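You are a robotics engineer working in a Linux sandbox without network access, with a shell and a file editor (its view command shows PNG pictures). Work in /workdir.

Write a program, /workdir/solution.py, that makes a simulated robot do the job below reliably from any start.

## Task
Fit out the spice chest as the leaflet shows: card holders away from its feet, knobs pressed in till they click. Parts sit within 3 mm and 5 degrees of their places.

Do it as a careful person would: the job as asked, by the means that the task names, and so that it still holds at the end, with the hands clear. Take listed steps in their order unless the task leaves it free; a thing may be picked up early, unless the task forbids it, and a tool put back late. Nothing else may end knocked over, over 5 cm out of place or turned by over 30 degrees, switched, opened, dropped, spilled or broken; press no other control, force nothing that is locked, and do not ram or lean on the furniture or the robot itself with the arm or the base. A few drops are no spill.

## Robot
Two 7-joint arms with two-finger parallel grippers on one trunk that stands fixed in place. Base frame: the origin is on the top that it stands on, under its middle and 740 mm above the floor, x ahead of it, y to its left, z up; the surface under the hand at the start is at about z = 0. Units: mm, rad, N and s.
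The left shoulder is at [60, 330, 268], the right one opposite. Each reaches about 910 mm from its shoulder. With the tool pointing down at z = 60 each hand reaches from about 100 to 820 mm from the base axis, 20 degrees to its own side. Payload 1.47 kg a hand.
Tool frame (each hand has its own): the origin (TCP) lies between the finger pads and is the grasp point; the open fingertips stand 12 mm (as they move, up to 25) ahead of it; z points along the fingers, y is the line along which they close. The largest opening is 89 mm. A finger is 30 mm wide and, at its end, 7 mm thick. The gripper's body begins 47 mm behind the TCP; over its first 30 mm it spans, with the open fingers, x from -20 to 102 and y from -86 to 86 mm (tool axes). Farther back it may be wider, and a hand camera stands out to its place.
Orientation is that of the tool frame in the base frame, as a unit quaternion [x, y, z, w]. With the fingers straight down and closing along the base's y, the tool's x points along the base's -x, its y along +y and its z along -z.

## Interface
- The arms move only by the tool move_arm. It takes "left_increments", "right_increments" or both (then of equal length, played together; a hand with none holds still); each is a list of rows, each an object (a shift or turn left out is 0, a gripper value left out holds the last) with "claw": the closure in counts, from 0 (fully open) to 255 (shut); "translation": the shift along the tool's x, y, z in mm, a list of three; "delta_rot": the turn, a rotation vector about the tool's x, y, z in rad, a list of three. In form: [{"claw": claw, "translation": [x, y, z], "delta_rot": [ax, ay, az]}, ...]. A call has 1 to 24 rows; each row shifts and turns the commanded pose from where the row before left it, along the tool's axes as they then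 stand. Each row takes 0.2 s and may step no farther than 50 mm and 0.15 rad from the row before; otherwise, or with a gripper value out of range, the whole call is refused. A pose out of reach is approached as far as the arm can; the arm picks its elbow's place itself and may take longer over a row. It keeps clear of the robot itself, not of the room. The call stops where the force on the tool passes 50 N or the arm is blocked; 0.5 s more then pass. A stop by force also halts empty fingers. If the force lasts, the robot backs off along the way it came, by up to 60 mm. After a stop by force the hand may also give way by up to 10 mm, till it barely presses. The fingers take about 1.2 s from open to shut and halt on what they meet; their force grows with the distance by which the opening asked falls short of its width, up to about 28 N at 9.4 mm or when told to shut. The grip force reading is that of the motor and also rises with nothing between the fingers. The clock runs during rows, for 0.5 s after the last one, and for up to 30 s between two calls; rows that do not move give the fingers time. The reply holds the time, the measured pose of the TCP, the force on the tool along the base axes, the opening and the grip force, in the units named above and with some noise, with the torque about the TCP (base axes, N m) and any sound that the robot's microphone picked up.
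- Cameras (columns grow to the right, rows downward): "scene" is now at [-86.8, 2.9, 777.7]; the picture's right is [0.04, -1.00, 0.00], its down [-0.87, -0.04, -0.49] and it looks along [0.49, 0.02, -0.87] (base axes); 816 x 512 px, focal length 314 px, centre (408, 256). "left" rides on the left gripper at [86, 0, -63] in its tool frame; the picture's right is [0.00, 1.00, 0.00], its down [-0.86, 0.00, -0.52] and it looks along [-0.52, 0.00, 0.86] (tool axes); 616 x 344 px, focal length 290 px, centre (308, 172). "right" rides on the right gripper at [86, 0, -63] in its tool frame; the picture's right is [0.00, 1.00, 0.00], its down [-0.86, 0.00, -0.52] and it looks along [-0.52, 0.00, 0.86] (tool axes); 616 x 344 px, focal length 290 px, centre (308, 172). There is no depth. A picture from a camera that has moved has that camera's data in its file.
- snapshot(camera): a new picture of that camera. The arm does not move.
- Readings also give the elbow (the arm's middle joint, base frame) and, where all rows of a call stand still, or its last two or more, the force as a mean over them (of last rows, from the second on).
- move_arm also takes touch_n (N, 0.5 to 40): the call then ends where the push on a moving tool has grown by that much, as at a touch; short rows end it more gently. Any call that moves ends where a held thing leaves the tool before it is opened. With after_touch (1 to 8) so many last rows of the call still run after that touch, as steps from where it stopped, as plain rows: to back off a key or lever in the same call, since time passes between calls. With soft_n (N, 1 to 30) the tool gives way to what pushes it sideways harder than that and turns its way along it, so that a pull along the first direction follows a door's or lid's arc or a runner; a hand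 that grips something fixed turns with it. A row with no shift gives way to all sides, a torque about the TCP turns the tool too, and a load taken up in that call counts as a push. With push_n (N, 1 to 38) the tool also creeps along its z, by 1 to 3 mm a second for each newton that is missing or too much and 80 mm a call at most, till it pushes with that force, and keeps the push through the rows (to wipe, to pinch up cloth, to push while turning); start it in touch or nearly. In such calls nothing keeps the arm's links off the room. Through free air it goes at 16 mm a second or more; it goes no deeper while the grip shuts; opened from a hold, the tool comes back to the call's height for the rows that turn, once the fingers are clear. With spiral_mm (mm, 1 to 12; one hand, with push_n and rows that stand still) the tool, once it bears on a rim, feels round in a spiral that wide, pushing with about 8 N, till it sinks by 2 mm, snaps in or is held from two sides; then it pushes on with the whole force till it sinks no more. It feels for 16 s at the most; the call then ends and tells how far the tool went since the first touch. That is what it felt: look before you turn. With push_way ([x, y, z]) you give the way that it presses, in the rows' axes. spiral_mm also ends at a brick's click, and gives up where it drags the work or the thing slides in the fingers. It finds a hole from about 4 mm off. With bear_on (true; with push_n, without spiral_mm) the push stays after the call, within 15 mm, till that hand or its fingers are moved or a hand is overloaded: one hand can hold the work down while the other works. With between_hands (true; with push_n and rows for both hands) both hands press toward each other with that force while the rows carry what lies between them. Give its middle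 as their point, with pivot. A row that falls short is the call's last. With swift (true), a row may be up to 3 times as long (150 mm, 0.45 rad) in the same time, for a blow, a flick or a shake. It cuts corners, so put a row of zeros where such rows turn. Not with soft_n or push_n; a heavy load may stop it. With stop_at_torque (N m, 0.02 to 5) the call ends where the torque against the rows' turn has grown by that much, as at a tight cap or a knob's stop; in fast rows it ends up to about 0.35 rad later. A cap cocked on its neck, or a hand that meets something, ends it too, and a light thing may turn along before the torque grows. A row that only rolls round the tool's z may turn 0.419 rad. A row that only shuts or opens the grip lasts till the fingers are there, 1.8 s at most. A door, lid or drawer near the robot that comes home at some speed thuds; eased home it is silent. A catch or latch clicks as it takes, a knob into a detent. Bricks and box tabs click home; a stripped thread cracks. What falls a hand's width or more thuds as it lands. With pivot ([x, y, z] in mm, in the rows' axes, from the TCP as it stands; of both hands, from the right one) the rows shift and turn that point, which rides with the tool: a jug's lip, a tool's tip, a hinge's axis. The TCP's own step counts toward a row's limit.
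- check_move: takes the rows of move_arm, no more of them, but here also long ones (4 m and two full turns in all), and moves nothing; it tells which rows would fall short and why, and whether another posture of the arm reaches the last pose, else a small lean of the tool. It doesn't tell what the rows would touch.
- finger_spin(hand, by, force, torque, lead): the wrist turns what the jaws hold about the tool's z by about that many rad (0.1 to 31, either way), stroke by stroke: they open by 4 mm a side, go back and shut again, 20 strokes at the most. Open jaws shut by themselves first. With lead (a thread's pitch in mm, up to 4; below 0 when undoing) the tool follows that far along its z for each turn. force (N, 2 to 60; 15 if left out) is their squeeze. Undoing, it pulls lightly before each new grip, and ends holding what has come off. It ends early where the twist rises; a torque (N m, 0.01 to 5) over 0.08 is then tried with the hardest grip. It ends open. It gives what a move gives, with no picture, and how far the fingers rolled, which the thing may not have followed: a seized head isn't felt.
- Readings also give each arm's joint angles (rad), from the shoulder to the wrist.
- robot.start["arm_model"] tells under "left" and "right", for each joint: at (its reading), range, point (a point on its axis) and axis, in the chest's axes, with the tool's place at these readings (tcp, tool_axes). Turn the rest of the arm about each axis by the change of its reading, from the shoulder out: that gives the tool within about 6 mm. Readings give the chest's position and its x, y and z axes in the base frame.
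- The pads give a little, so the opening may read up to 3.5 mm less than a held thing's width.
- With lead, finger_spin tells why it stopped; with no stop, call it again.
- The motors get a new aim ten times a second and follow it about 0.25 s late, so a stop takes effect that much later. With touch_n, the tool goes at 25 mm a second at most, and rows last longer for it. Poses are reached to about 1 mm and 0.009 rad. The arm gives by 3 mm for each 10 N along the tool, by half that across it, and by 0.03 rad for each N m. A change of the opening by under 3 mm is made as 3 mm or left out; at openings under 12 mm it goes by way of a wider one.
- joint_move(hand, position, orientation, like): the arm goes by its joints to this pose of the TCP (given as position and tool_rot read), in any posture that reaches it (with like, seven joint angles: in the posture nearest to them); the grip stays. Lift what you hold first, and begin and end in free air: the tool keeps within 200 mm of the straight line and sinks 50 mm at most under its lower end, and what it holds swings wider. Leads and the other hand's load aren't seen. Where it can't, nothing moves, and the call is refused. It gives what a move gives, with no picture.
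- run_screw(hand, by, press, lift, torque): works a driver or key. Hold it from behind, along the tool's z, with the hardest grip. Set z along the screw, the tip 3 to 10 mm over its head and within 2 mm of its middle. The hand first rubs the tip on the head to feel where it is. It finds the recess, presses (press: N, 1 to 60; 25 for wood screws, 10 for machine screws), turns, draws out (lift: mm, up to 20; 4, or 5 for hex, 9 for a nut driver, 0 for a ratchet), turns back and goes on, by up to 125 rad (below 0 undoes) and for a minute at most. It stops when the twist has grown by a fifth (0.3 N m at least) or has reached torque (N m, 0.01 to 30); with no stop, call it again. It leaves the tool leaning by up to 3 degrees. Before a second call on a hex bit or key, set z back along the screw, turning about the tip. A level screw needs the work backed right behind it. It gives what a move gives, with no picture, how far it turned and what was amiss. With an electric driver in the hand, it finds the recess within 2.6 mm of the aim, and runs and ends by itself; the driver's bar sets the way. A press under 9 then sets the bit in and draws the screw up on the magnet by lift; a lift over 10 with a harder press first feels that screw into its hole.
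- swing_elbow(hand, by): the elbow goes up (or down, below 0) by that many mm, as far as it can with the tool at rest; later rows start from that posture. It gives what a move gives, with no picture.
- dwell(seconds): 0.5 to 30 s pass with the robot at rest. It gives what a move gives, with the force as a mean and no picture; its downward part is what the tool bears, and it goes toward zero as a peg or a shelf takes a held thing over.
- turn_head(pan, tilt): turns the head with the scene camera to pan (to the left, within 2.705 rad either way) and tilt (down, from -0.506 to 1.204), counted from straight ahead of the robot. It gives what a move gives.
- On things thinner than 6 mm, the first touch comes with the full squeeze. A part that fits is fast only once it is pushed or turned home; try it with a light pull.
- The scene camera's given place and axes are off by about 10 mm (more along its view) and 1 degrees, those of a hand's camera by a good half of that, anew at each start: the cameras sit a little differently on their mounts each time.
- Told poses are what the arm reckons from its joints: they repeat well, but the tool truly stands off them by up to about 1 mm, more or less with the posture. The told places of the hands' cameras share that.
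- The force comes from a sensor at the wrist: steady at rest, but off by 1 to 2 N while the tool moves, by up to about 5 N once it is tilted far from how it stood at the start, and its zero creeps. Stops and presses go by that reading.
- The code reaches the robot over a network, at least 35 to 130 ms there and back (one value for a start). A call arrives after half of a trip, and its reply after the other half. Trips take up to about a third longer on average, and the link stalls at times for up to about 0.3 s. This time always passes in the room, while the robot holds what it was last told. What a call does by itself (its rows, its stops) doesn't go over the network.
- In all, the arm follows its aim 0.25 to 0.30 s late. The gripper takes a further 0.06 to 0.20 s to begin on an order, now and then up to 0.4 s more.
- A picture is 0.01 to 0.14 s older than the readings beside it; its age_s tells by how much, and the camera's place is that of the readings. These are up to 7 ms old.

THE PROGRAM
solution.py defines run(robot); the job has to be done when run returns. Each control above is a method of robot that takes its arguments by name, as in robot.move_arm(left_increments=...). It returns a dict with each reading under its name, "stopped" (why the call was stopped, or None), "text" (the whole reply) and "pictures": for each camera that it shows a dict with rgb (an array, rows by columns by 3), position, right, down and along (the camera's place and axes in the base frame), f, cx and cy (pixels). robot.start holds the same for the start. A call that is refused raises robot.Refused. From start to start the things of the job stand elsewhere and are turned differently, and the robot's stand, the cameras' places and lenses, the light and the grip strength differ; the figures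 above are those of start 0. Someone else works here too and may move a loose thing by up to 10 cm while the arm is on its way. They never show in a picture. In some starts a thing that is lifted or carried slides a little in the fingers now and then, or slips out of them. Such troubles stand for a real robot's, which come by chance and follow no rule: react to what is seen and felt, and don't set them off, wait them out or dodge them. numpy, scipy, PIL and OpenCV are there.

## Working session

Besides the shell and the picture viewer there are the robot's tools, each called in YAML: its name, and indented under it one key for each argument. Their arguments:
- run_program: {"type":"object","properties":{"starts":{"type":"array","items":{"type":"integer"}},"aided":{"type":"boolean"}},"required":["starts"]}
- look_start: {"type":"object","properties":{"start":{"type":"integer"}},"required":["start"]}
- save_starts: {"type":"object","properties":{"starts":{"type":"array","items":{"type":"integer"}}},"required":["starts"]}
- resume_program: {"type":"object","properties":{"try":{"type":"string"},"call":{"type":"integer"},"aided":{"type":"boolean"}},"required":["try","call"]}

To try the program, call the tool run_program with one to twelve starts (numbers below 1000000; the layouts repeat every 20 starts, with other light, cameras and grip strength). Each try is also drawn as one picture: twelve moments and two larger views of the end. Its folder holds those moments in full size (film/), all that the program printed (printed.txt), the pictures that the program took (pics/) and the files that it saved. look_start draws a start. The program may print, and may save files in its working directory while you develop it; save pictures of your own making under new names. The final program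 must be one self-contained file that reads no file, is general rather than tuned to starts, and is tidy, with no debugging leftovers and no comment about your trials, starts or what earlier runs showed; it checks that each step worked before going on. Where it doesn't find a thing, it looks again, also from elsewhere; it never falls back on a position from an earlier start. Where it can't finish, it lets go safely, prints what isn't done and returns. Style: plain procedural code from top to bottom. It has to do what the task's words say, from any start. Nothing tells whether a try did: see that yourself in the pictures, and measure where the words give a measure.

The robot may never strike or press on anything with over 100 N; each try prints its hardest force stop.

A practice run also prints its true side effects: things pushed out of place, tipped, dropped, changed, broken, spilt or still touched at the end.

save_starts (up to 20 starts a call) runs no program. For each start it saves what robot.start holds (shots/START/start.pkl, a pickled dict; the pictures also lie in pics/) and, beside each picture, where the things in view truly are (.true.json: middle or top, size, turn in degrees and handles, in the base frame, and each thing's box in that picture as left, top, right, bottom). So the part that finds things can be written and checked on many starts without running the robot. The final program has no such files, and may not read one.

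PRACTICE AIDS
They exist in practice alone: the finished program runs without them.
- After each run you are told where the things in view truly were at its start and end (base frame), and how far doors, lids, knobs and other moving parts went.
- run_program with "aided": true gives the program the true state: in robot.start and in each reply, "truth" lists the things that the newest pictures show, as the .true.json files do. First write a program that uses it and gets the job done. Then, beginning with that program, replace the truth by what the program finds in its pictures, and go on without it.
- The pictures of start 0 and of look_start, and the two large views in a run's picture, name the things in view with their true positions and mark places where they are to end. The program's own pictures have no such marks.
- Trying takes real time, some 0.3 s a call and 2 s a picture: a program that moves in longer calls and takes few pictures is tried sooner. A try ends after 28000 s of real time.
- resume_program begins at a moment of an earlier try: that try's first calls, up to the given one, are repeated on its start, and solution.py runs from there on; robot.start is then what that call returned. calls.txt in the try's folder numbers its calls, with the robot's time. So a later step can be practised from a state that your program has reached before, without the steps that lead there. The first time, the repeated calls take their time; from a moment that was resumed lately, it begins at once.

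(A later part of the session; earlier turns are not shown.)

View /workdir/pics/when2009.png

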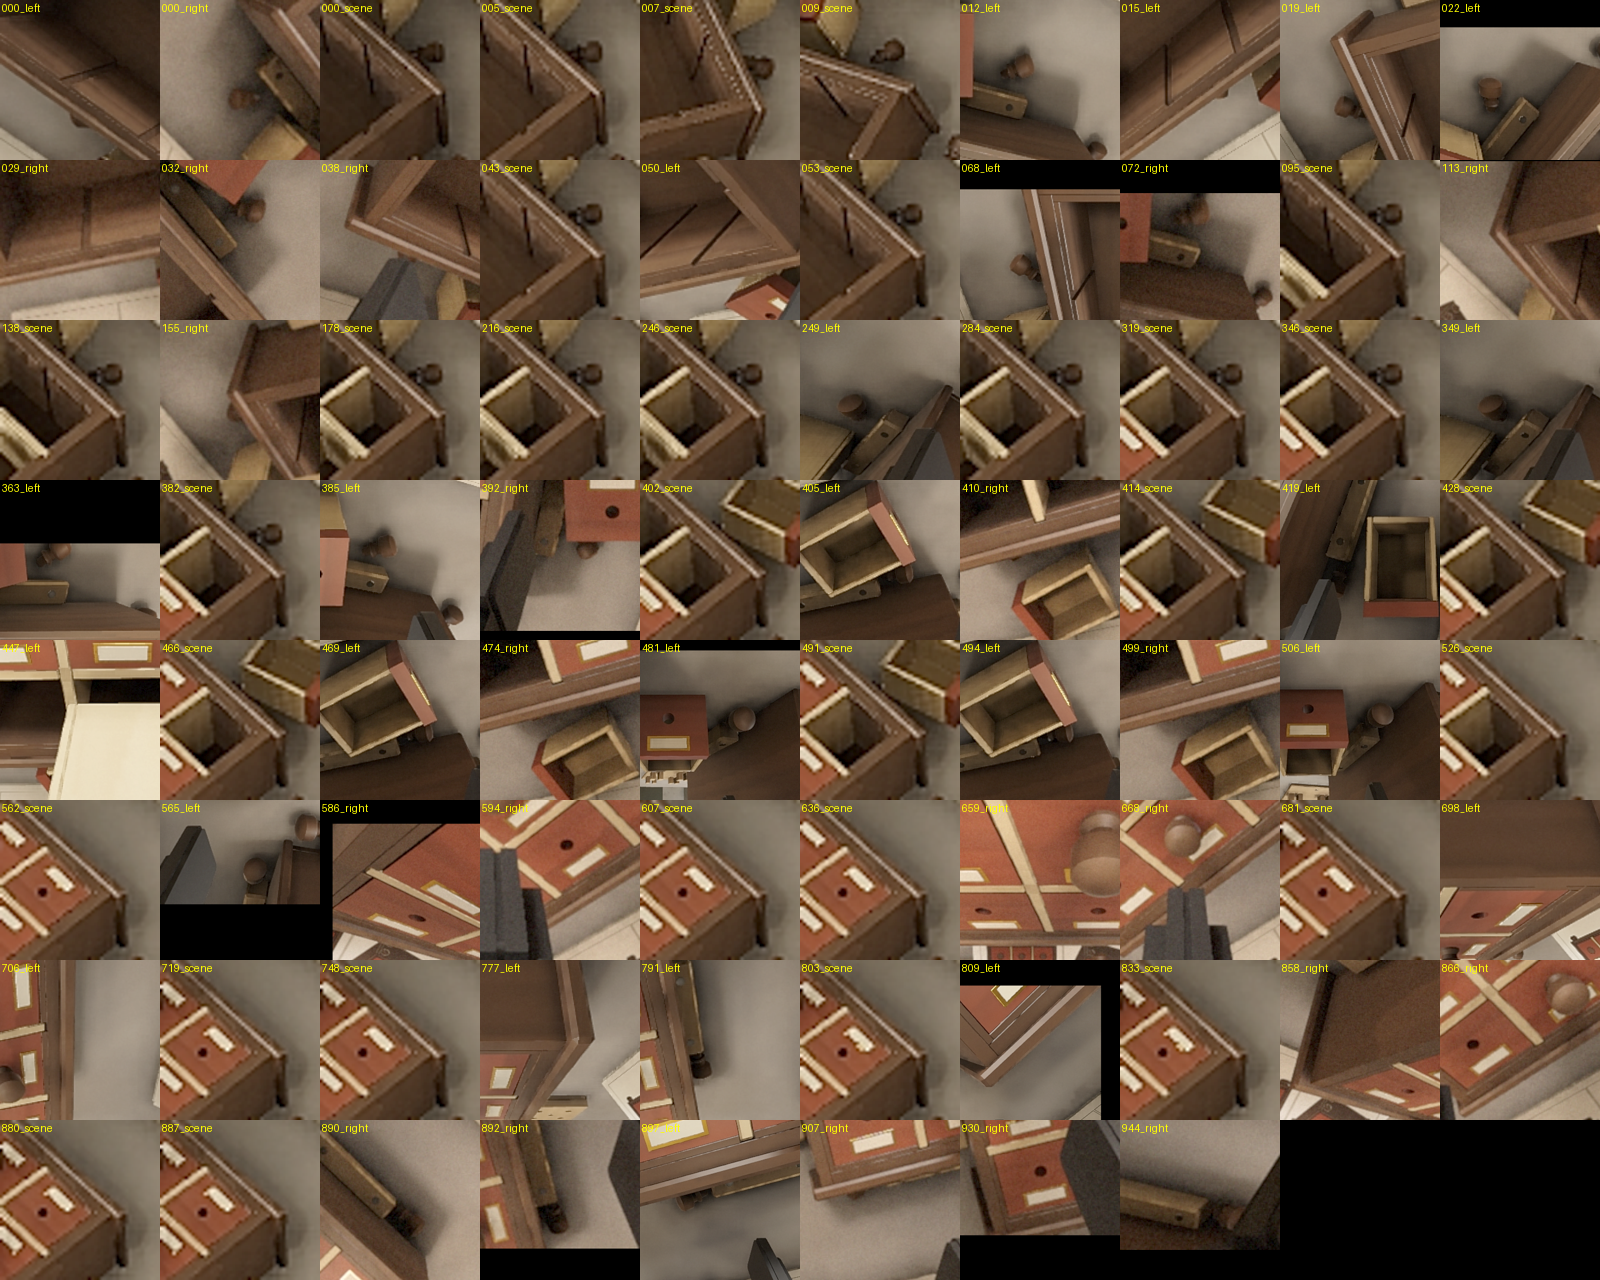

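```bash
cd /workdir; cat dev/off.py; cat src/2_world.py; sed -n 1,200p src/6_handling.py
```

```text
# offline helpers: exec the sources, load saved pictures
import sys,glob,json,pickle,time,os
from PIL import Image
for f in sorted(glob.glob('/workdir/src/[0-9]_*.py')): exec(compile(open(f).read(),f,'exec'))
exec(open('/workdir/dev/debug.py').read())
sys.path.insert(0,'/workdir/dev')
from mont import mont
def start(s):
    st=pickle.load(open(f'/workdir/shots/{s%20}/start.pkl','rb'))
    S.update(blanks=[],doubts=[],slots=[],eye={h:MOUNT for h in HANDS},reply=dict(st),arms={h:arm_chain(st['arm_model'][h],shift(0,0,268)) for h in HANDS},mount={c:np.zeros(6) for c in ('left','right','scene')})
    THINGS.clear(); return st
MOUNT=np.eye(4); MOUNT[:3,:3]=np.array([[0,1,0],[-0.8545,0,-0.5194],[-0.5194,0,0.8545]]).T; MOUNT[:3,3]=86,0,-63
def pic(f,width=88.7,parked=False):
    j=json.load(open(f[:-4]+'.json')); j['rgb']=np.array(Image.open(f).convert('RGB')); cam=f[:-4].split('_')[-1].rstrip('0123456789')
    if cam in HANDS:
        T=np.eye(4); T[:3,:3]=np.transpose([j['right'],j['down'],j['along']]); T[:3,3]=j['position']; T=T@inv(MOUNT)
        S['reply'][cam+'_position']=T[:3,3]; S['reply'][cam+'_tool_rot']=Rotation.from_matrix(T[:3,:3]).as_quat(); S['reply'][cam+'_grip_width']=width
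    if parked:
        for h in HANDS: S['reply'][h+'_joint angles']=PARKED
    p=picture_from(cam,j); p['raw']=j['rgb']; return p
def truth(s):
    out={}
    for c in ('scene','left','right'):
        for t in json.load(open(f'/workdir/shots/{s%20}/pics/000_{c}.true.json'))['things']: out[tuple(t['centre'])]=t
    return list(out.values())
def mount0():
    S['mount']['left']=np.array([-1.81,-5.89,1.13,.0063,.0002,.0092]); S['mount']['right']=np.array([-1.89,2.04,3.4,.0071,.0101,.0073])
def snaps(run):
    """pictures of a run with the state at each"""
    s=int(run.split('start')[-1]); start(s); L=pickle.load(open(f'/workdir/runs/{run}/snaps.pkl','rb'))
    fs=sorted((f for f in glob.glob(f'/workdir/runs/{run}/pics/*.png') if not f.split('/')[-1].startswith('000_')),key=lambda f:int(f.split('/')[-1].split('_')[0]))
    assert len(fs)>=len(L),(len(fs),len(L))
    for f,sn in zip(fs[len(fs)-len(L):],L): sn['file']=f
    return L
def load(sn,things=True,mount=None):
    S['reply']=sn['reply']; S['mount']=dict(mount or sn['mount']); S['eye']=sn['eye']
    if things: THINGS[:]=[{'fell':False,**t,'tried':[]} for t in sn['things']]
    j=json.load(open(sn['file'][:-4]+'.json')); j['rgb']=np.array(Image.open(sn['file']).convert('RGB'))
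    p=picture_from(sn['cam'],j); p['raw']=j['rgb']; return p


# ---------------------------------------------------------------- the things

RIM = 80.0
HEIGHT = 74.0
COLUMNS = (-60.0, 0.0, 60.0)
ROWS = {"deep drawer": -23.0, "shallow drawer": 37.0}
DEPTHS = {"deep drawer": 61.0, "shallow drawer": 45.0}
HOLE = -4.0   # where a drawer's knob goes, from the middle of its front toward the card holder
DIVIDERS = ("long divider", "short divider")
DRAWERS = tuple(ROWS)
# The knob's outline from its tip to its crown: height above the shoulder it seats on, and radius.
KNOB = np.array([(-8, 0), (-8, 2.3), (-6.2, 3.8), (0, 3.8), (0, 7), (1.7, 7), (3.8, 5), (6.8, 5), (9.8, 9.5),
                 (18.3, 9.5), (21, 5.5), (22, 0)], float)
KNOB_HEAD = 14.0
RACK_SLOTS = (-65.0, 0.0, 65.0)
BLOCK_HOLES = [(x, y, 18.0) for x in (-42, 0, 42) for y in (-21, 21)]


def drawer_boxes(depth):
    y = depth / 2
    return [(-26.5, 26.5, -y, y, -10, 0, "red"), (-26.25, 26.25, 0.25 - y, y - 2.5, -HEIGHT, -10, "wood")]


def chest_boxes():
    boxes = [(-98, 98, -65, 71, 0, 6), (-98, 98, -65, -57.5, 0, RIM), (-98, 98, 63.5, 71, 0, RIM),
             (-98, -90.5, -65, 71, 0, RIM), (90.5, 98, -65, 71, 0, RIM)]
    for x0, x1 in ((-91, -33.5), (-26.5, 26.5), (33.5, 91)):
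        boxes += [(x0, x1, -58, -54, 0, RIM), (x0, x1, 60, 64, 0, RIM)]
    for y0, y1 in ((-58, 7.5), (14.5, 64)):
        boxes += [(-91, -87, y0, y1, 0, RIM), (87, 91, y0, y1, 0, RIM)]
    boxes.append((-104, 104, 70.9, 79, 0, 83))
    return [box + ("dark",) for box in boxes]


# Each thing as boxes (x from, to, y from, to, z from, to, colour). The origin of a divider or a drawer is the
# middle of its top. The chest's y runs away from its feet, a drawer's y toward its card holder.
SHAPES = {
    "chest": chest_boxes(),
    "long divider": [(-90, 90, -2.8, 2.8, -HEIGHT, -37, "wood")] + [
        (x0, x1, -2.8, 2.8, -38, 0, "wood") for x0, x1 in ((-90, -33.4), (-26.6, 26.6), (33.4, 90))],
    "short divider": [(-60, 60, -2.8, 2.8, -37, 0, "wood")] + [
        (x0, x1, -2.8, 2.8, -HEIGHT, -36, "wood") for x0, x1 in ((-60, 4.6), (11.4, 60))],
    "deep drawer": drawer_boxes(DEPTHS["deep drawer"]),
    "shallow drawer": drawer_boxes(DEPTHS["shallow drawer"]),
    "knob": [(-7.5, 7.5, -7.5, 7.5, 0, 21, "brown"), (-3, 3, -3, 3, -7, 0, "brown")],
    "rack": [(-99, 99, -85, 85, 0, 6, "wood")],
    "full rack": [(-99, 99, -85, 85, 0, 6, "wood")] + [(-60, 60, y - 3, y + 3, 5, RIM, "wood") for y in RACK_SLOTS],
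    "block": [(-65, 65, -42, 42, 0, 18, "wood")],
    "leaflet": [(-210, 210, 0, 297, -3, 0, "white")],
    "back board": [(-730, 730, 0, 18, 0, 405, "wood")],
    "clutter": [(-55, 55, -55, 55, 0, 100, "other")],
}
BORES = {"block": [(*hole, 4.5) for hole in BLOCK_HOLES], **{kind: [(0, HOLE, 0, 4.1)] for kind in DRAWERS}}
# What else belongs to a thing: the chest's feet and cleats, the rack's posts, the leaflet's prop.
BULK = {
    "chest": [(-83, -58, -79, -65, 0, 78), (58, 83, -79, -65, 0, 78),
              (-116, -98, -42, 42, 0, 22), (98, 116, -42, 42, 0, 22), (-42, 42, -83, -65, 0, 22), (-42, 42, 79, 97, 0, 22)],
    "rack": [(x - 12, x + 12, y + s - 5, y + s + 5, 0, 26) for x in (-43, 43) for y in RACK_SLOTS for s in (-9, 9)],
    "leaflet": [(-222, 222, 0, 310, -170, 0)],
    "back board": [(-2000, 2000, -12, 18, 0, 430)],
}

COUNTS = {"long divider": 1, "short divider": 2, "deep drawer": 3, "shallow drawer": 3, "knob": 6}
MIDDLE = {kind: (0, 0, KNOB_HEAD if kind == "knob" else -HEIGHT / 2) for kind in COUNTS}
# The ways in which a part may lie, the handiest first.
RESTS = {kind: [np.eye(4), turn("x", 90), turn("x", -90), turn("y", 90), turn("y", -90), turn("x", 180)] for kind in COUNTS}
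RESTS["knob"] = [turn("y", 76), turn("y", 180), turn("y", 146)]

S = {}        # the robot, its latest readings, its arms and what is known about its cameras
THINGS = []   # each with its kind and pose; a held one also with its hand and its pose in that hand


def new_thing(kind, pose):
    THINGS.append({"kind": kind, "pose": pose, "home": pose, "hand": None, "score": 1.0, "sure": False, "fails": 0,
                   "tried": [], "fell": False, "done": False})
    return THINGS[-1]


def forget(*things):
    THINGS[:] = [thing for thing in THINGS if not any(thing is one for one in things)]


def of_kind(*kinds):
    return [thing for thing in THINGS if thing["kind"] in kinds]


def loose(*kinds):
    return [thing for thing in of_kind(*kinds) if not thing["done"]]


def family(kind):
    """The kinds that look alike."""
    return DRAWERS if kind in DRAWERS else (kind,)


def middle_of(thing):
    return apply(thing["pose"], MIDDLE[thing["kind"]])


def lowest(kind, pose):
    """The height of a part's lowest point."""
    if kind == "knob":
        return (pose[2, 3] + KNOB[:, 0] * pose[2, 2] - KNOB[:, 1] * np.hypot(*pose[2, :2])).min()
    return min(apply(pose, list(itertools.product(box[0:2], box[2:4], box[4:6])))[:, 2].min() for box in SHAPES[kind])


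def resting(kind, tipped):
    """The pose of a part that lies so tipped on the bench, with its middle over the origin."""
    pose = tipped @ inv(shift(*MIDDLE[kind]))
    return raised(pose, -lowest(kind, pose))


def solid(pose, box, radius=0.0):
    """A box with rounded edges: the way into its axes, half its size, and the radius."""
    low, high = np.array(box[0:6:2], float), np.array(box[1:6:2], float)
    return inv(pose @ shift(*(low + high) / 2)), (high - low) / 2, radius


def solids_of(kind, pose):
    return [solid(pose, box) for box in SHAPES[kind] + BULK.get(kind, [])]


def robot_balls(hand, q):
    """A few balls round an arm and its hand."""
    T, balls = arm_balls(S["arms"][hand], q)
    gripper = np.array([(0, -45, -15, 35), (0, 45, -15, 35), (0, 0, -85, 70), (0, 0, -150, 45), (90, 0, -80, 30.0)])
    return np.vstack([balls[0], carried(T, gripper)[0]])


def obstacles(hand, without=None, other=PARKED):
    """All that this hand's arm must not touch, the bench first, with the other arm in the given posture."""
    solids = [solid(np.eye(4), (-3000, 3000, -3000, 3000, -500, 0)), solid(np.eye(4), (-150, 25, -15, 15, 0, 800), 20)]
    solids += [solid(shift(*arm["shoulder"][:2]), (0, 0, 0, 0, 0, 110), 68) for arm in S["arms"].values()]
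    for thing in THINGS:
        if thing is not without and thing["hand"] != hand:
            solids += solids_of(thing["kind"], thing["pose"])
    return solids + [solid(shift(*ball[:3]), (0,) * 6, ball[3] + 15) for ball in robot_balls(OTHER[hand], other)]


def clearance(balls, solids, enough=60.0):
    """For each row of balls, the smallest gap to the solids, up to enough."""
    gap = np.full(len(balls), float(enough))
    middle = balls[..., :3].mean(1)
    extent = (np.linalg.norm(balls[..., :3] - middle[:, None], axis=2) + balls[..., 3]).max(1)
    for into, half, radius in solids:
        rough = np.linalg.norm(np.maximum(np.abs(apply(into, middle)) - half, 0), axis=1) - radius - extent
        near = np.flatnonzero(rough < gap)
        if len(near):
            outside = np.maximum(np.abs(apply(into, balls[near, :, :3])) - half, 0)
            gap[near] = np.minimum(gap[near], (np.linalg.norm(outside, axis=2) - radius - balls[near, :, 3]).min(1))
    return gap


def part_balls(kind, pose):
    """Small balls spread through a part."""
    balls = []
    for box in SHAPES[kind]:
        steps = [np.linspace(a + 2.9, b - 2.9, int((b - a) / 22) + 2) for a, b in zip(box[0:6:2], box[1:6:2])]
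        balls += itertools.product(*steps, [2.9])
    return carried(pose[None], np.array(balls))[0]


# ---------------------------------------------------------------- choosing a grip

CARRY = 115.0   # how high the foot of a carried part goes
TOPPLE = 15.0   # how far the fingers hold an upturned knob off the bench when they lay it on its side


def grip(frame, tilt, width, inset, aside=0.0, flaw=0.0, final=False, spare=16):
    """A way to hold a part. The fingers close along the frame's y and come down its z, leaning by tilt.

    The frame's origin lies inset behind the fingertips and aside from their middle. A positive tilt lowers the
    camera's side of the hand. Only a final grip can bring the part into the chest.
    """
    pose = frame @ turn("y", tilt) @ DOWN @ shift(-aside, 0, inset - tip_reach(width))
    return {"pose": pose, "width": width, "open": min(round(width) + spare, OPEN), "flaw": flaw, "final": final}


def low_grip(frame, lean, width, depth, aside=0.0, **details):
    """A grip on a small part on the bench, with the fingers' lowest corner depth under the frame's origin."""
    inset = depth * np.interp(abs(lean), (0, 15, 30), (1, 0.65, 0.46))
    if lean:
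        aside = np.sign(lean) * max(16 - (depth - inset * np.cos(np.radians(lean))) / np.sin(np.radians(abs(lean))), 0)
    return grip(frame, lean, width, inset, aside, spare=9, **details)


def divider_grips(length):
    """Grips on a divider's faces, from its top and from its ends, and across it. Only those from its top can put it in."""
    middle = shift(z=-HEIGHT / 2)
    for side, spin, tilt in itertools.product((0, 90, -90), (0, 180), range(-45, 46, 15)):
        for x in (0, -22, 22) if side else (0, -25, 25, 15 - length / 2, length / 2 - 15):
            frame = middle @ turn("y", side) @ shift(x, 0, (length if side else HEIGHT) / 2 - 12) @ turn("z", spin)
            yield grip(frame, tilt, 6.0, 12, flaw=abs(x) / 10 + abs(tilt) / 20 + 3 * (abs(tilt) > 30), final=not side)
    for side, spin, share in itertools.product((90, -90), (0, 180), (-0.37, -0.2, 0, 0.2, 0.37)):
        for inset, tilt in ((1.8, 0), (9, 0), (9, 25), (9, -25)):
            frame = middle @ shift(share * length) @ turn("x", side) @ turn("z", spin)
            yield grip(frame, tilt, HEIGHT, inset, flaw=4 - 8 * abs(share) + abs(tilt) / 20 + 2 * (inset < 5), spare=10)


def drawer_grips(depth):
    """Grips on each face of a drawer, in its middle and at its ends. Only those across its front can put it in."""
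    for side, spin, tilt, end in itertools.product(RESTS[DRAWERS[0]], (0, 90, 180, 270), range(-45, 46, 15), (-1, 0, 1)):
        frame = shift(z=-HEIGHT / 2) @ inv(side) @ turn("z", spin)
        length, width, height = np.round(np.abs([53.0, depth, HEIGHT] @ frame[:3, :3]))
        frame = frame @ shift(end * (length / 2 - 11), 0, height / 2 - 9 - 2 * abs(end))
        front = side[2, 2] > 0.5 and not end
        if width == depth and frame[2, 3] < -24:
            frame, width = shift(y=-1.1) @ frame, depth - 2.7
        flaw = 1.5 + (45 - abs(tilt)) / 30 if end else abs(tilt) / 20 + 0.5 * (not front)
        if end * tilt >= 0 and end + tilt != -46:
            yield grip(frame, tilt, width, 9, flaw=flaw + (width == HEIGHT), final=front and width == 53 and abs(tilt) < 20)


def knob_grips():
    """A lying knob is taken with the hand leaning over its head, and put in with the hand leaning the other way.

    Where there is no room for that, it is taken any way round and laid down elsewhere.
    """
    head, lying = shift(z=KNOB_HEAD + 2), resting("knob", RESTS["knob"][0])
    skin = apply(lying, knob_model()[0].reshape(-1, 3))
    leans = [(lean, 0) for lean in (0, 15, -15, 30, -30, 38, -38, 45, -45, 53, -53)] + [(0, 9), (0, -9)]
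    for spin, (lean, aside) in itertools.product(range(0, 360, 15), leans):
        if spin % 180 == 0:
            yield low_grip(head @ turn("y", -76) @ turn("z", spin), lean, 19.0, 8.8, aside,
                           flaw=abs(lean) / 60 + abs(aside) / 9, final=spin > 0 and lean < -35)
            for upturned in RESTS["knob"][1:]:
                yield low_grip(shift(z=KNOB_HEAD) @ inv(upturned) @ turn("z", spin), lean, 19.0, 6.0, aside,
                               flaw=2 + abs(lean) / 60 + abs(aside) / 9)
        elif lean % 15 == 0:
            across = skin @ turn("z", spin)[:3, 1]
            middle = (skin[across.argmin()] + skin[across.argmax()]) / 2
            yield low_grip(inv(lying) @ shift(*middle[:2], 7) @ turn("z", spin), lean, np.ptp(across), 5.8, aside,
                           flaw=2.5 + abs(lean) / 30 + abs(aside) / 9)
    for tilt in (0, 20, -20):
        yield grip(head, tilt, 19.0, 9 - abs(tilt) / 8, flaw=abs(tilt) / 20, final=tilt >= 0, spare=9)


@functools.cache
def grips_of(kind):
    if kind in DIVIDERS:
        return list(divider_grips(2 * SHAPES[kind][0][1]))
    return list(knob_grips() if kind == "knob" else drawer_grips(DEPTHS[kind]))


def hold_costs(hand, tools, widths, solids, rise):
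    """What it costs to have the hand, so far open, at each pose and on the way there; infinite where it cannot be."""
    costs = np.where(tools[:, 2, 2] < -0.45, 0.0, np.inf)
    for width, height in itertools.product(set(widths), (3.0, rise / 2, rise)):
        some = np.flatnonzero((widths == width) & np.isfinite(costs))
        if len(some):
            gap = clearance(carried(backed(tools[some], height), hand_balls(width)), solids)
            costs[some] += np.where(gap < 0.8, np.inf, 4 * (gap < 2.5) + 2 * (height > 3) * np.maximum(1 - gap / 25, 0) ** 2)
    some = np.flatnonzero(np.isfinite(costs))
    if len(some):
        q, above = reach(hand, backed(tools[some], rise), solids)
        costs[some] += (above + posture_costs(hand, *inverse(S["arms"][hand], tools[some], q), solids)) / 2
    return costs


def shortfall(kind, goal, held):
    """How far above its goal in the chest a part must be let go, so that the fingers stay off the rest."""
    if kind == "long divider":
        return 0.0
    width = {"short divider": 6.0, "knob": 19.0}.get(kind, 53.0)
    corners = [(x, y, tip_reach(width)) for x in (-15, 15) for y in (-width / 2, width / 2)]
    return max(RIM + 1.2 - apply(goal @ inv(held), corners)[:, 2].min(), 2.5)


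def rise_from(kind, pose):
    return max(CARRY - lowest(kind, pose), 50)


def grip_costs(thing, poses, wanted=True, in_chest=False):
    """The cost of holding a part: by hand, by pose and by grip. It is infinite for the grips that are not wanted."""
    kind = thing["kind"]
    costs = np.full((len(HANDS), len(poses), len(grips_of(kind))), np.inf)
    columns = np.flatnonzero(np.broadcast_to(wanted, costs.shape[2]))
    pairs = [(pose, grips_of(kind)[column]) for pose in poses for column in columns]
    tools = np.array([raised(pose @ one["pose"], in_chest and shortfall(kind, pose, inv(one["pose"]))) for pose, one in pairs])
    widths = np.array([one["open"] for _, one in pairs])
    for hand, rows in zip(HANDS, costs):
        holds = hold_costs(hand, tools, widths, obstacles(hand, thing), rise_from(kind, poses[0]))
        rows[:, columns] = holds.reshape(len(poses), -1)
    return costs


def free_spots(thing):
    """Places on the bare bench with room round them, the handiest first."""
    picture = S["bench"]
    spots = np.array(list(itertools.product(range(200, 701, 50), range(-450, 451, 50), [10.0])))
    round_about = spots[:, None] + np.array(list(itertools.product((-50, 0, 50), (-50, 0, 50), [-10])))
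    at = pixels(picture, apply(inv(picture["pose"]), round_about))
    bare = (sample(colour_of(picture, "grey"), at) * within(picture, at)).mean(1)
    room = clearance(np.c_[spots, np.zeros(len(spots))][:, None], obstacles("left", thing)[1:], 150)
    chosen = []
    for k in np.argsort(np.linalg.norm(spots[:, :2] - [400, 0], axis=1) - 2 * room):
        if bare[k] > 0.8 and room[k] > 75 and not near(chosen, spots[k], 90):
            chosen.append(spots[k] * [1, 1, 0])
    return chosen


def lying_at(spot, kind, rests):
    return [shift(*spot) @ turn("z", yaw) @ resting(kind, tipped) for tipped in rests for yaw in range(0, 360, 30)]


def plan(thing, goals):
    """Chooses a hand, a grip and where the part goes next: to a goal, or first to a better place on the bench.

    A divider that cannot go straight to a goal gets no such place: it has to change hands.
    """
    kind, grips = thing["kind"], grips_of(thing["kind"])
    flaws, final = (np.array([one[key] for one in grips]) for key in ("flaw", "final"))
    starts = turns(thing["pose"], range(0, 360, 15) if kind == "knob" and abs(thing["pose"][2, 2]) > 0.9 else [0])
    takes, ends = grip_costs(thing, starts) + flaws, grip_costs(thing, goals, final, True)
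    for hand, tried in thing["tried"]:
        takes[HANDS.index(hand)] += [[3 * (apart(start @ one["pose"], tried)[1] < 10) for one in grips] for start in starts]

    def choice(puts, poses):
        total = takes.min(1) + puts.min(1)
        h, g = np.unravel_index(total.argmin(), total.shape)
        return total[h, g], starts[takes[h, :, g].argmin()], HANDS[h], grips[g], poses[puts[h, :, g].argmin()], puts is ends

    best = choice(ends, goals)
    if kind in DIVIDERS and best[0] > 16:
        best = min(best, choice(np.full(ends.shape, 12.0), [None]), key=lambda option: option[0])
    handy = final | (takes.min((0, 1)) < takes.min() + 2.4)
    for rests, wanted, bearable in ((RESTS[kind][:1], handy, 6), (RESTS[kind], True, 25)):
        if best[0] > bearable and kind not in DIVIDERS and np.isfinite(takes.min()):
            for k, spot in enumerate(free_spots(thing)[:8 if len(rests) == 1 else 4]):
                poses, onward = lying_at(spot, kind, rests), ends.min(1)
                lays = holds = grip_costs(thing, poses, wanted)
                if kind == "knob" and thing["pose"][2, 2] < -0.5:
                    lays = np.minimum(holds, 4 + grip_costs(thing, raised(poses, TOPPLE), wanted))
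                for _ in range(3):
                    puts = lays + 3 + (holds + flaws + onward[:, None]).min((0, 2))[:, None]
                    onward = np.minimum(onward, puts.min(1))
                best = min(best, choice(puts, poses), key=lambda option: option[0])
                if np.isfinite(best[0]) and (k or len(rests) > 1):
                    break
    if not np.isfinite(best[0]):
        raise Trouble(f"no way to handle the {kind} where it lies")
    S["plan cost"] = best[0] #D
    thing["pose"] = best[1]
    return best[2:]


# ---------------------------------------------------------------- taking and placing parts

def grip_made(kind, grip, width):
    """The grip that the shut fingers have, if any. A knob that is taken askew swings into line with them."""
    ways = [grip] + grips_of(kind) * (kind == "knob")
    ways = [one for one in ways if -4 < width - one["width"] < 2 and apart(one["pose"], grip["pose"])[1] < 65]
    return min(ways, default=None,
               key=lambda one: abs(width - one["width"]) * (one is not grip) + apart(one["pose"], grip["pose"])[1] / 20)


def take(thing, hand, grip):
    """Picks a part up, after a last look at it from just above."""
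    kind, planned = thing["kind"], thing["pose"]
    rise = rise_from(kind, planned)
```

```bash
cd /workdir; cat src/4_vision.py
```

```text
# ---------------------------------------------------------------- fitting models to pictures

COLOURS = (None, "grey", "white", "wood", "dark", "red", "other", "brown")
PLANAR = np.array([15, 15, 1e-3, 1e-5, 1e-5, 0.2])   # how far a standing thing's pose may give in a fit


def ramp(value, zero, one):
    return np.clip((value - zero) / (one - zero), 0, 1)


def camera_pose(shot):
    return frame_of(shot["position"], [shot["right"], shot["down"], shot["along"]])


def picture_from(camera, shot):
    """A picture with its camera's pose, its edges and how well each pixel matches each colour."""
    told = tool(camera) @ S["eye"][camera] if camera in HANDS else camera_pose(shot)
    rgb = cv2.GaussianBlur(np.asarray(shot["rgb"], np.float32), (0, 0), 0.7)
    value = rgb.mean(2)
    warm, yellow = np.log((rgb[..., 0] + 4) / (rgb[..., 1] + 4)), np.log((rgb[..., 1] + 4) / (rgb[..., 2] + 4))
    grey = (np.abs(warm - 0.04) < 0.14) & (np.abs(yellow - 0.04) < 0.14) & (value > 60) & (value < 200)
    cast = [np.median(np.r_[part[grey][::5], np.full(500, usual)]) for part, usual in ((warm, 0.09), (yellow, 0.1), (value, 130))]
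    warm, yellow, light = warm - cast[0], yellow - cast[1], value / cast[2]
    hue, strength = np.degrees(np.arctan2(yellow, warm)), np.hypot(warm, yellow)
    colours = [np.zeros_like(value),
               ramp(strength, 0.2, 0.1),
               ramp(strength, 0.25, 0.15) * ramp(light, 1.1, 1.3),
               np.maximum(ramp(strength, 0.08, 0.16) * ramp(hue, 42, 52) * ramp(hue, 120, 100),
                          ramp(light, 1.25, 1.4) * ramp(yellow - warm, 0.03, 0.08)),
               ramp(strength, 0.1, 0.22) * ramp(hue, 18, 28) * ramp(hue, 62, 50) * ramp(light, 1.05, 0.8),
               ramp(strength, 0.22, 0.36) * ramp(hue, 36, 29) * ramp(hue, -10, 0) * ramp(light, 0.2, 0.3),
               np.maximum(ramp(strength, 0.15, 0.25), ramp(light, 1.3, 1.45))]
    colours.append(colours[COLOURS.index("dark")] * (1 - colours[COLOURS.index("red")]))
    across, down = (cv2.Sobel(rgb, cv2.CV_32F, *way, scale=0.125) for way in ((1, 0), (0, 1)))
    slopes = np.dstack([(across * across).sum(2), 2 * (across * down).sum(2), (down * down).sum(2)])
    slopes /= (slopes[..., 0] + slopes[..., 2] + (0.05 * (value + 40)) ** 2)[..., None]
    picture = {"camera": camera, "told": told, "pose": told @ twist(S["mount"][camera]), "f": shot["f"], "rgb": rgb,
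               "centre": np.array([shot["cx"], shot["cy"]]) - 0.5, "colours": np.dstack(colours), "slopes": slopes}
    if camera in HANDS:
        picture["robot"] = hand_solids(camera)[:4] + hand_solids(OTHER[camera])
    else:
        picture["robot"] = [solid(np.eye(4), (-90, 30, -25, 25, 0, 280))] + [
            solid(shift(*ball[:3]), (0,) * 6, 0.9 * ball[3]) for hand in HANDS for ball in robot_balls(hand, joints(hand))]
    return picture


def look(camera):
    return picture_from(camera, S["robot"].snapshot(camera=camera)["pictures"][camera])


def hand_solids(hand):
    """What a hand hides in a picture: its fingers, then its body and its camera."""
    tip, half = tip_reach(opening(hand)), opening(hand) / 2
    boxes = [(-16, 16, *sorted((side * (half + 1), side * (half + thick))), -47, tip - back)
             for side in (-1, 1) for thick, back in ((7, 0), (14, 11))]
    boxes += [(-14, 14, -half - 48, half + 48, -70, tip - 48), (-45, 45, -55, 55, -260, -47), (45, 113, -17, 17, -115, -65)]
    return [solid(tool(hand), box, 1.5) for box in boxes]


def pixels(picture, points):
    """Where points in the camera's axes show in its picture."""
    return points[..., :2] / np.maximum(points[..., 2:], 1) * picture["f"] + picture["centre"]


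def within(picture, at, border=3):
    return ((at >= border) & (at <= np.array(picture["rgb"].shape[1::-1]) - 1 - border)).all(-1)


def sample(image, at, way=cv2.INTER_LINEAR):
    at = at.astype(np.float32)
    return cv2.remap(image, at[..., 0], at[..., 1], way, borderMode=cv2.BORDER_REPLICATE)


def first_hit(eye, points, solids, grow=0.0):
    """At what share of the way from the eye to each point the first solid lies."""
    hit = np.full(len(points), np.inf)
    if not len(points):
        return hit
    middle = points.mean(0)
    spread = np.linalg.norm(points - middle, axis=1).max()
    sight = np.linspace(eye, middle, 12)
    for into, half, radius in solids:
        half = half + radius + grow - 0.05
        if np.linalg.norm(np.maximum(np.abs(apply(into, sight)) - half, 0), axis=1).min() < spread + 50:
            start = apply(into, eye)
            way = apply(into, points) - start + 1e-9
            one, other = (-half - start) / way, (half - start) / way
            enter, leave = np.minimum(one, other).max(1), np.maximum(one, other).min(1)
            hit = np.where((enter < leave) & (leave >= 0), np.minimum(hit, enter), hit)
    return hit


def unhidden(eye, points, solids, grow=0.0):
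    """Which points the eye sees past the solids."""
    return first_hit(eye, points, solids, grow) > 1


def hiders(picture, without=None):
    return picture["robot"] + [one for thing in THINGS if thing is not without and thing["kind"] != "clutter"
                               for one in solids_of(thing["kind"], thing["pose"])]


@functools.cache
def box_model(kind):
    """Points on a shape's edges with their directions, and points on its skin with their colours."""
    boxes = SHAPES[kind]
    low, high = (np.array([box[first:6:2] for box in boxes], float) for first in (0, 1))
    size = np.linalg.norm(high.max(0) - low.min(0))

    def colour_at(points):
        found = np.zeros(len(points), int)
        for box, a, b in zip(boxes, low, high):
            found[((points > a) & (points < b)).all(1)] = COLOURS.index(box[6])
        return found

    def spaced(a, b, step):
        count = max(round((b - a) / step), 1)
        return a + (np.arange(count) + 0.5) * (b - a) / count

    edges, skin = [], []
    for (box, a, b), axis in itertools.product(zip(boxes, low, high), range(3)):
        along, u, v = np.roll(np.eye(3), -axis, 0) * [[1], [0.1], [0.1]]
        grid = [spaced(a[i], b[i], size / 55) if i == axis else (a[i], b[i]) for i in range(3)]
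        points = np.array(list(itertools.product(*grid)))
        q = [colour_at(points + s * u + t * v) for s in (-1, 1) for t in (-1, 1)]
        flat = ((q[0] == q[1]) & (q[2] == q[3])) | ((q[0] == q[2]) & (q[1] == q[3]))
        edges += [np.r_[point, along] for point in points[~flat]]
        grid = [(a[i], b[i]) if i == axis else spaced(a[i], b[i], size / 9) for i in range(3)]
        points = np.array(list(itertools.product(*grid)))
        bare = colour_at(points + 0.1 * along) * colour_at(points - 0.1 * along) == 0
        skin += [np.r_[point, COLOURS.index(box[6])] for point in points[bare]]
    for x, y, z, radius in BORES.get(kind, []):
        edges += [(x + radius * np.cos(t), y + radius * np.sin(t), z, -np.sin(t), np.cos(t), 0)
                  for t in np.arange(16) * np.pi / 8]
    skin = np.array(skin)
    if kind in DRAWERS:
        card = DEPTHS[kind] / 2 - 8.7
        skin = skin[(skin[:, 2] < 0) | (np.abs(skin[:, 0]) > 15) | (np.abs(skin[:, 1] - card) > 6)]
        skin = np.vstack([skin, [(x, card + y, 1, COLOURS.index("white")) for x in range(-10, 11, 4) for y in (-1.5, 1.5)]])
    return np.unique(np.round(edges, 3), axis=0), skin


@functools.cache
def knob_model():
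    """A grid of points on the knob with their normals."""
    length = np.r_[0, np.cumsum(np.linalg.norm(np.diff(KNOB, axis=0), axis=1))]
    line = np.column_stack([np.interp(np.arange(0, length[-1], 0.5), length, column) for column in KNOB.T])
    dz, dr = unit(np.gradient(line, axis=0)).T
    angle = np.arange(48) * np.pi / 24

    def turned(z, r):
        return np.dstack([np.outer(r, np.cos(angle)), np.outer(r, np.sin(angle)), np.outer(z, np.ones(48))])

    return turned(*line.T), turned(-dr, dz)


# Points on the outline of the open fingers, with its direction there, in tool axes.
FINGER_EDGES = np.array([point for s in (-1, 1) for point in (
    [(x, 44.4 * s, 10.2, 1, 0, 0) for x in range(-11, 12)] + [(-14.5, 44.4 * s, z, 0, 0, 1) for z in range(-16, 9)]
    + [(15.8, 51.4 * s, z / 2, 0, 0, 1) for z in range(4, 17)] + [(14.2, y / 4 * s, 10.85, 0, 1, 0) for y in range(188, 200)])])


def outward(kind, eye):
    """The edges and the skin of a shape that face an eye, all in the shape's axes."""
    if kind == "fingers":
        return FINGER_EDGES, None
    if kind != "knob":
        own = [solid(np.eye(4), box) for box in SHAPES[kind]]
        return [part[unhidden(eye, part[:, :3], own)] for part in box_model(kind)]
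    points, normals = knob_model()
    facing = ((eye - points) * normals).sum(2) > 0
    rim = (facing != np.roll(facing, 1, 1)) | (facing != np.vstack([facing[:1], facing[:-1]]))
    rays = unit(points[rim] - eye)
    probes = (points[rim] + 0.5 * normals[rim])[:, None] + np.arange(-25.0, 25)[:, None] * rays[:, None]
    free = (np.hypot(probes[..., 0], probes[..., 1]) >= np.interp(probes[..., 2], *KNOB.T)).all(1)
    skin = 0.8 * points[::3, ::4][facing[::3, ::4]] + [0, 0, 2]
    return (np.hstack([points[rim], unit(np.cross(normals[rim], rays))])[free],
            np.c_[skin, np.full(len(skin), COLOURS.index("brown"))])


def image_normals(picture, seen, edges):
    at = pixels(picture, apply(seen, edges[:, :3]))
    along = unit(pixels(picture, apply(seen, edges[:, :3] + 0.1 * edges[:, 3:])) - at)
    return at, np.c_[-along[:, 1], along[:, 0]]


def scores(picture, kind, pose, solids, shifts=np.zeros((1, 3))):
    """How well edges and colours match with the shape at each shift from the pose, and how much of it shows."""
    eye, seen = picture["pose"][:3, 3], inv(picture["pose"]) @ pose
    total, shown = 1, 0
    for part in outward(kind, apply(inv(pose), eye)):
        part = part[::len(part) // 130 + 1] if len(shifts) > 1 else part
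        at = pixels(picture, apply(seen, part[:, :3]) + (shifts @ picture["pose"][:3, :3])[:, None])
        shows = within(picture, at) & unhidden(eye, apply(pose, part[:, :3]), solids)
        column, row = np.where(shows, np.moveaxis(at, 2, 0) + 0.5, 0).astype(int)
        if part.shape[1] == 6:
            x, y = image_normals(picture, seen, part)[1].T
            match = (picture["slopes"][row, column] * np.c_[x * x, x * y, y * y]).sum(2)
        else:
            match = picture["colours"][row, column, part[:, 3].astype(int)]
        total *= np.sqrt(np.where(shows, match, 0.4).sum(1).clip(0) / max(len(part), 1))
        shown += 0.5 * shows.sum(1) / max(len(part), 1)
    return total, shown


def search(picture, kind, poses, span, solids, plane=np.eye(3)[:2]):
    """The best match among the poses, each shifted by up to span in a plane: its score and pose."""
    best = (0.0, poses[0])
    for pose in poses:
        step = max(1.5 * np.linalg.norm(pose[:3, 3] - picture["pose"][:3, 3]) / picture["f"], span / 12)
        steps = np.arange(-round(span / step), round(span / step) + 1) * step
        shifts = np.array(list(itertools.product(steps, steps))) @ plane
        match = scores(picture, kind, pose, solids, shifts)[0]
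        if match.max() > best[0]:
            best = (match.max(), shift(*shifts[match.argmax()]) @ pose)
    return best


def edge_near(picture, at, normals, width):
    """The nearest clear edge across each point: its offset in pixels, and whether there is one."""
    steps = np.arange(-width - 1, width + 1.01, 0.5)
    profile = sample(picture["rgb"], at[:, None] + steps[:, None] * normals[:, None], cv2.INTER_CUBIC)
    slope = np.linalg.norm(profile[:, 2:] - profile[:, :-2], axis=2)
    before, peak, after = slope[:, :-2], slope[:, 1:-1], slope[:, 2:]
    merit = np.where((peak >= before) & (peak > after), peak * np.exp(-(steps[2:-2] / width) ** 2), 0)
    pick = np.arange(len(at)), merit.argmax(1)
    offset = steps[2:-2][pick[1]] + 0.25 * (before - after)[pick] / np.minimum((before - 2 * peak + after)[pick], -1e-6)
    return offset, (merit[pick] > 0) & (peak[pick] > 0.035 * (profile.mean((1, 2)) + 60))


def fit(views, give, widths=(4, 2.5, 1.5, 1.5)):
    """Adjusts parameters, each free by about its give, until the shapes' edges lie on those of the pictures.

    A view is a picture, a kind, the solids that may hide it, and its pose in the camera's axes as a function
    of the parameters. Gives the parameters and the share of the edge points that were found in place.
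    """
    x = np.zeros(len(give))
    for width in widths:
        pairs, count = [], 0
        for picture, kind, solids, seen in views:
            T = seen(x)
            edges = outward(kind, inv(T)[:3, 3])[0]
            at, normals = image_normals(picture, T, edges)
            shows = within(picture, at) & unhidden(picture["pose"][:3, 3], apply(picture["pose"] @ T, edges[:, :3]), solids)
            if shows.any():
                edges, at, normals, count = edges[shows], at[shows], normals[shows], count + shows.sum()
                offset, found = edge_near(picture, at, normals, width * (3 if kind == "fingers" else 1))
                pairs.append((picture, seen, edges[found, :3], normals[found], ((at * normals).sum(1) + offset)[found]))
        if not pairs:
            return x, 0.0

        def misses(y):
            return np.concatenate([(pixels(picture, apply(seen(y), points)) * normals).sum(1) - where
                                   for picture, seen, points, normals, where in pairs])

        miss = misses(x)
        J = np.column_stack([(misses(x + 1e-3 * nudge) - miss) * 1e3 for nudge in np.diag(give)])
        step = np.zeros(len(x))
        for _ in range(6):
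            weight = 1 / (1 + ((miss + J @ step) / (0.25 * width)) ** 2)
            step = -np.linalg.solve(J.T @ (weight[:, None] * J) + np.eye(len(x)), J.T @ (weight * miss) + x / give)
        x = x + step * give
    S["last fit"] = pairs, x #D
    return x, (np.abs(miss + J @ step) < 0.8).sum() / count


def nudged(pose, step):
    """The pose moved by a step along, and turned about, the room's axes through its own origin."""
    T = twist(np.r_[0, 0, 0, step[3:]]) @ pose
    T[:3, 3] = pose[:3, 3] + step[:3]
    return T


def refine(picture, kind, pose, solids, give=PLANAR, **options):
    into = inv(picture["pose"])
    x, share = fit([(picture, kind, solids, lambda x: into @ nudged(pose, x))], give, **options)
    return nudged(pose, x), share


def match_near(picture, kind, poses, span, solids):
    """Searches coarsely, then finely, then fits. Gives the score, how much shows, and the pose."""
    pose = search(picture, kind, poses, span, solids)[1]
    pose = search(picture, kind, turns(pose, range(-6, 7, 2)), 5, solids)[1]
    pose = refine(picture, kind, pose, solids)[0]
    score, shown = scores(picture, kind, pose, solids)
    return score[0], shown[0], pose


def colour_of(picture, colour):
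    return np.ascontiguousarray(picture["colours"][..., COLOURS.index(colour)])


def patches(picture, mask, height, size, solids, least=0.45):
    """Places at a height where the mask shows a patch of about this size that the solids do not hide."""
    step = max(size / 8, 2.5)
    grid = np.dstack(np.meshgrid(np.arange(-100, 1100, step), np.arange(-750, 750, step), [height])).astype(float)
    at = pixels(picture, apply(inv(picture["pose"]), grid))
    match = sample(mask, at) * within(picture, at)
    match[match > 0] *= unhidden(picture["pose"][:3, 3], grid[match > 0], solids, 3.0)
    match = cv2.GaussianBlur(match, (0, 0), 0.3 * size / step, borderType=cv2.BORDER_CONSTANT)
    tops = (match >= cv2.dilate(match, np.ones((7, 7)))) & (match > least)
    return grid[tops][np.argsort(-match[tops])]


def turns(pose, degrees):
    return [nudged(pose, np.radians([0, 0, 0, 0, 0, angle])) for angle in degrees]


def rough_judge(picture, kind, solids):
    """A quick and forgiving score for many poses at once, as a function of the poses and of the blur in pixels."""
    grid = np.dstack(np.meshgrid(*(np.arange(1, size + 1, 3) for size in picture["rgb"].shape[1::-1])))
    rays = np.c_[(grid.reshape(-1, 2) - picture["centre"]) / picture["f"], np.ones(grid[..., 0].size)]
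    depth = 1000 * first_hit(picture["pose"][:3, 3], apply(picture["pose"], 1000 * rays), solids, 2.0).reshape(grid.shape[:2])
    strength, gaps = picture["slopes"] @ [1, 0, 1], []
    for angle in np.arange(12) * np.pi / 12:
        across = picture["slopes"] @ [np.sin(angle) ** 2, -np.sin(angle) * np.cos(angle), np.cos(angle) ** 2]
        edge = cv2.morphologyEx(np.uint8((strength > 0.3) & (across > 0.94 * strength)), cv2.MORPH_OPEN, np.ones((2, 2)))
        gaps.append(cv2.distanceTransform(1 - edge, cv2.DIST_L2, 3))
    gaps = np.dstack(gaps)
    parts = [np.random.default_rng(0).permutation(part)[:count] for part, count in zip(box_model(kind), (70, 50))]
    low, high = (np.array([box[first:6:2] for box in SHAPES[kind]]) for first in (0, 1))
    middle, half = (low.min(0) + high.max(0)) / 2, (high.max(0) - low.min(0)) / 2

    def judge(poses, blur):
        seen, total = inv(picture["pose"]) @ poses, 1
        for part in parts:
            side = np.where(np.abs(part[:, :3] - middle) > half - 2.6, np.sign(part[:, :3] - middle), 0)
            facing = ((inv(seen)[:, None, :3, 3] - part[:, :3]) * side > 0).any(2)
            points = apply(seen, part[:, :3])
            at = pixels(picture, points)
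            inside = within(picture, at)
            column, row = np.where(inside, np.moveaxis(at, 2, 0) + 0.5, 0).astype(int)
            if part.shape[1] == 6:
                along = pixels(picture, apply(seen, part[:, :3] + part[:, 3:])) - at
                way = np.round(np.arctan2(along[..., 1], along[..., 0]) * 12 / np.pi).astype(int) % 12
                match = 1 / (1 + (gaps[row, column, way] / blur) ** 2)
            else:
                match = picture["colours"][row, column, part[:, 3].astype(int)]
            match = np.where(inside & (points[..., 2] < depth[row // 3, column // 3]), match, 0.35)
            total *= 0.05 + (match * facing).sum(1) / (facing.sum(1) + 1)
        return total

    return judge


def tumbled(pictures, screens, kind, place):
    """Poses that match the pictures for a part that lies propped any way near a place, by a narrowing random search."""
    judges = [rough_judge(picture, kind, solids) for picture, solids in zip(pictures, screens)]
    chance, centring = np.random.default_rng(0), shift(*-np.array(MIDDLE[kind]))

    def rated(middles, spins, blur):
        poses = np.tile(np.eye(4), (len(middles), 1, 1))
        poses[:, :3, :3], poses[:, :3, 3] = Rotation.from_quat(spins).as_matrix(), middles
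        return np.prod([judge(poses @ centring, blur) for judge in judges], 0)

    middles = np.c_[place[:2] + chance.normal(0, 35, (20000, 2)), chance.triangular(0, 30, 140, 20000)]
    spins = unit(chance.normal(size=(20000, 4)))
    for keep, steps, stride, blur in ((1000, 15, 10, 12), (300, 40, 6, 8), (80, 80, 3, 5), (12, 100, 1, 3)):
        merit = rated(middles, spins, blur)
        best = np.argsort(-merit)[:keep]
        middles, spins, merit = middles[best], spins[best], merit[best]
        for _ in range(steps):
            step = chance.normal(0, stride, (keep, 7)) * (chance.random((keep, 7)) < 0.6)
            tried = middles + step[:, :3], unit(spins + step[:, 3:] / 110)
            new = rated(*tried, blur)
            better = new > merit
            middles[better], spins[better], merit[better] = tried[0][better], tried[1][better], new[better]
    found = []
    for k in np.argsort(-merit):
        pose = shift(*middles[k]) @ twist(np.r_[0, 0, 0, Rotation.from_quat(spins[k]).as_rotvec()])
        if all(apart(pose, other)[0] > 5 for other in found):
            found.append(pose)
    poses = []
    for pose, flip in itertools.product(found[:3], (np.eye(4), turn("x", 180), turn("y", 180), turn("z", 180))):
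        views = [(picture, kind, solids, lambda x, into=inv(picture["pose"]) @ pose @ flip: into @ twist(x) @ centring)
                 for picture, solids in zip(pictures, screens)]
        poses.append(pose @ flip @ twist(fit(views, np.array([4, 4, 4, 0.1, 0.1, 0.1]), (6, 4, 2.5, 1.5))[0]) @ centring)
    return poses
```

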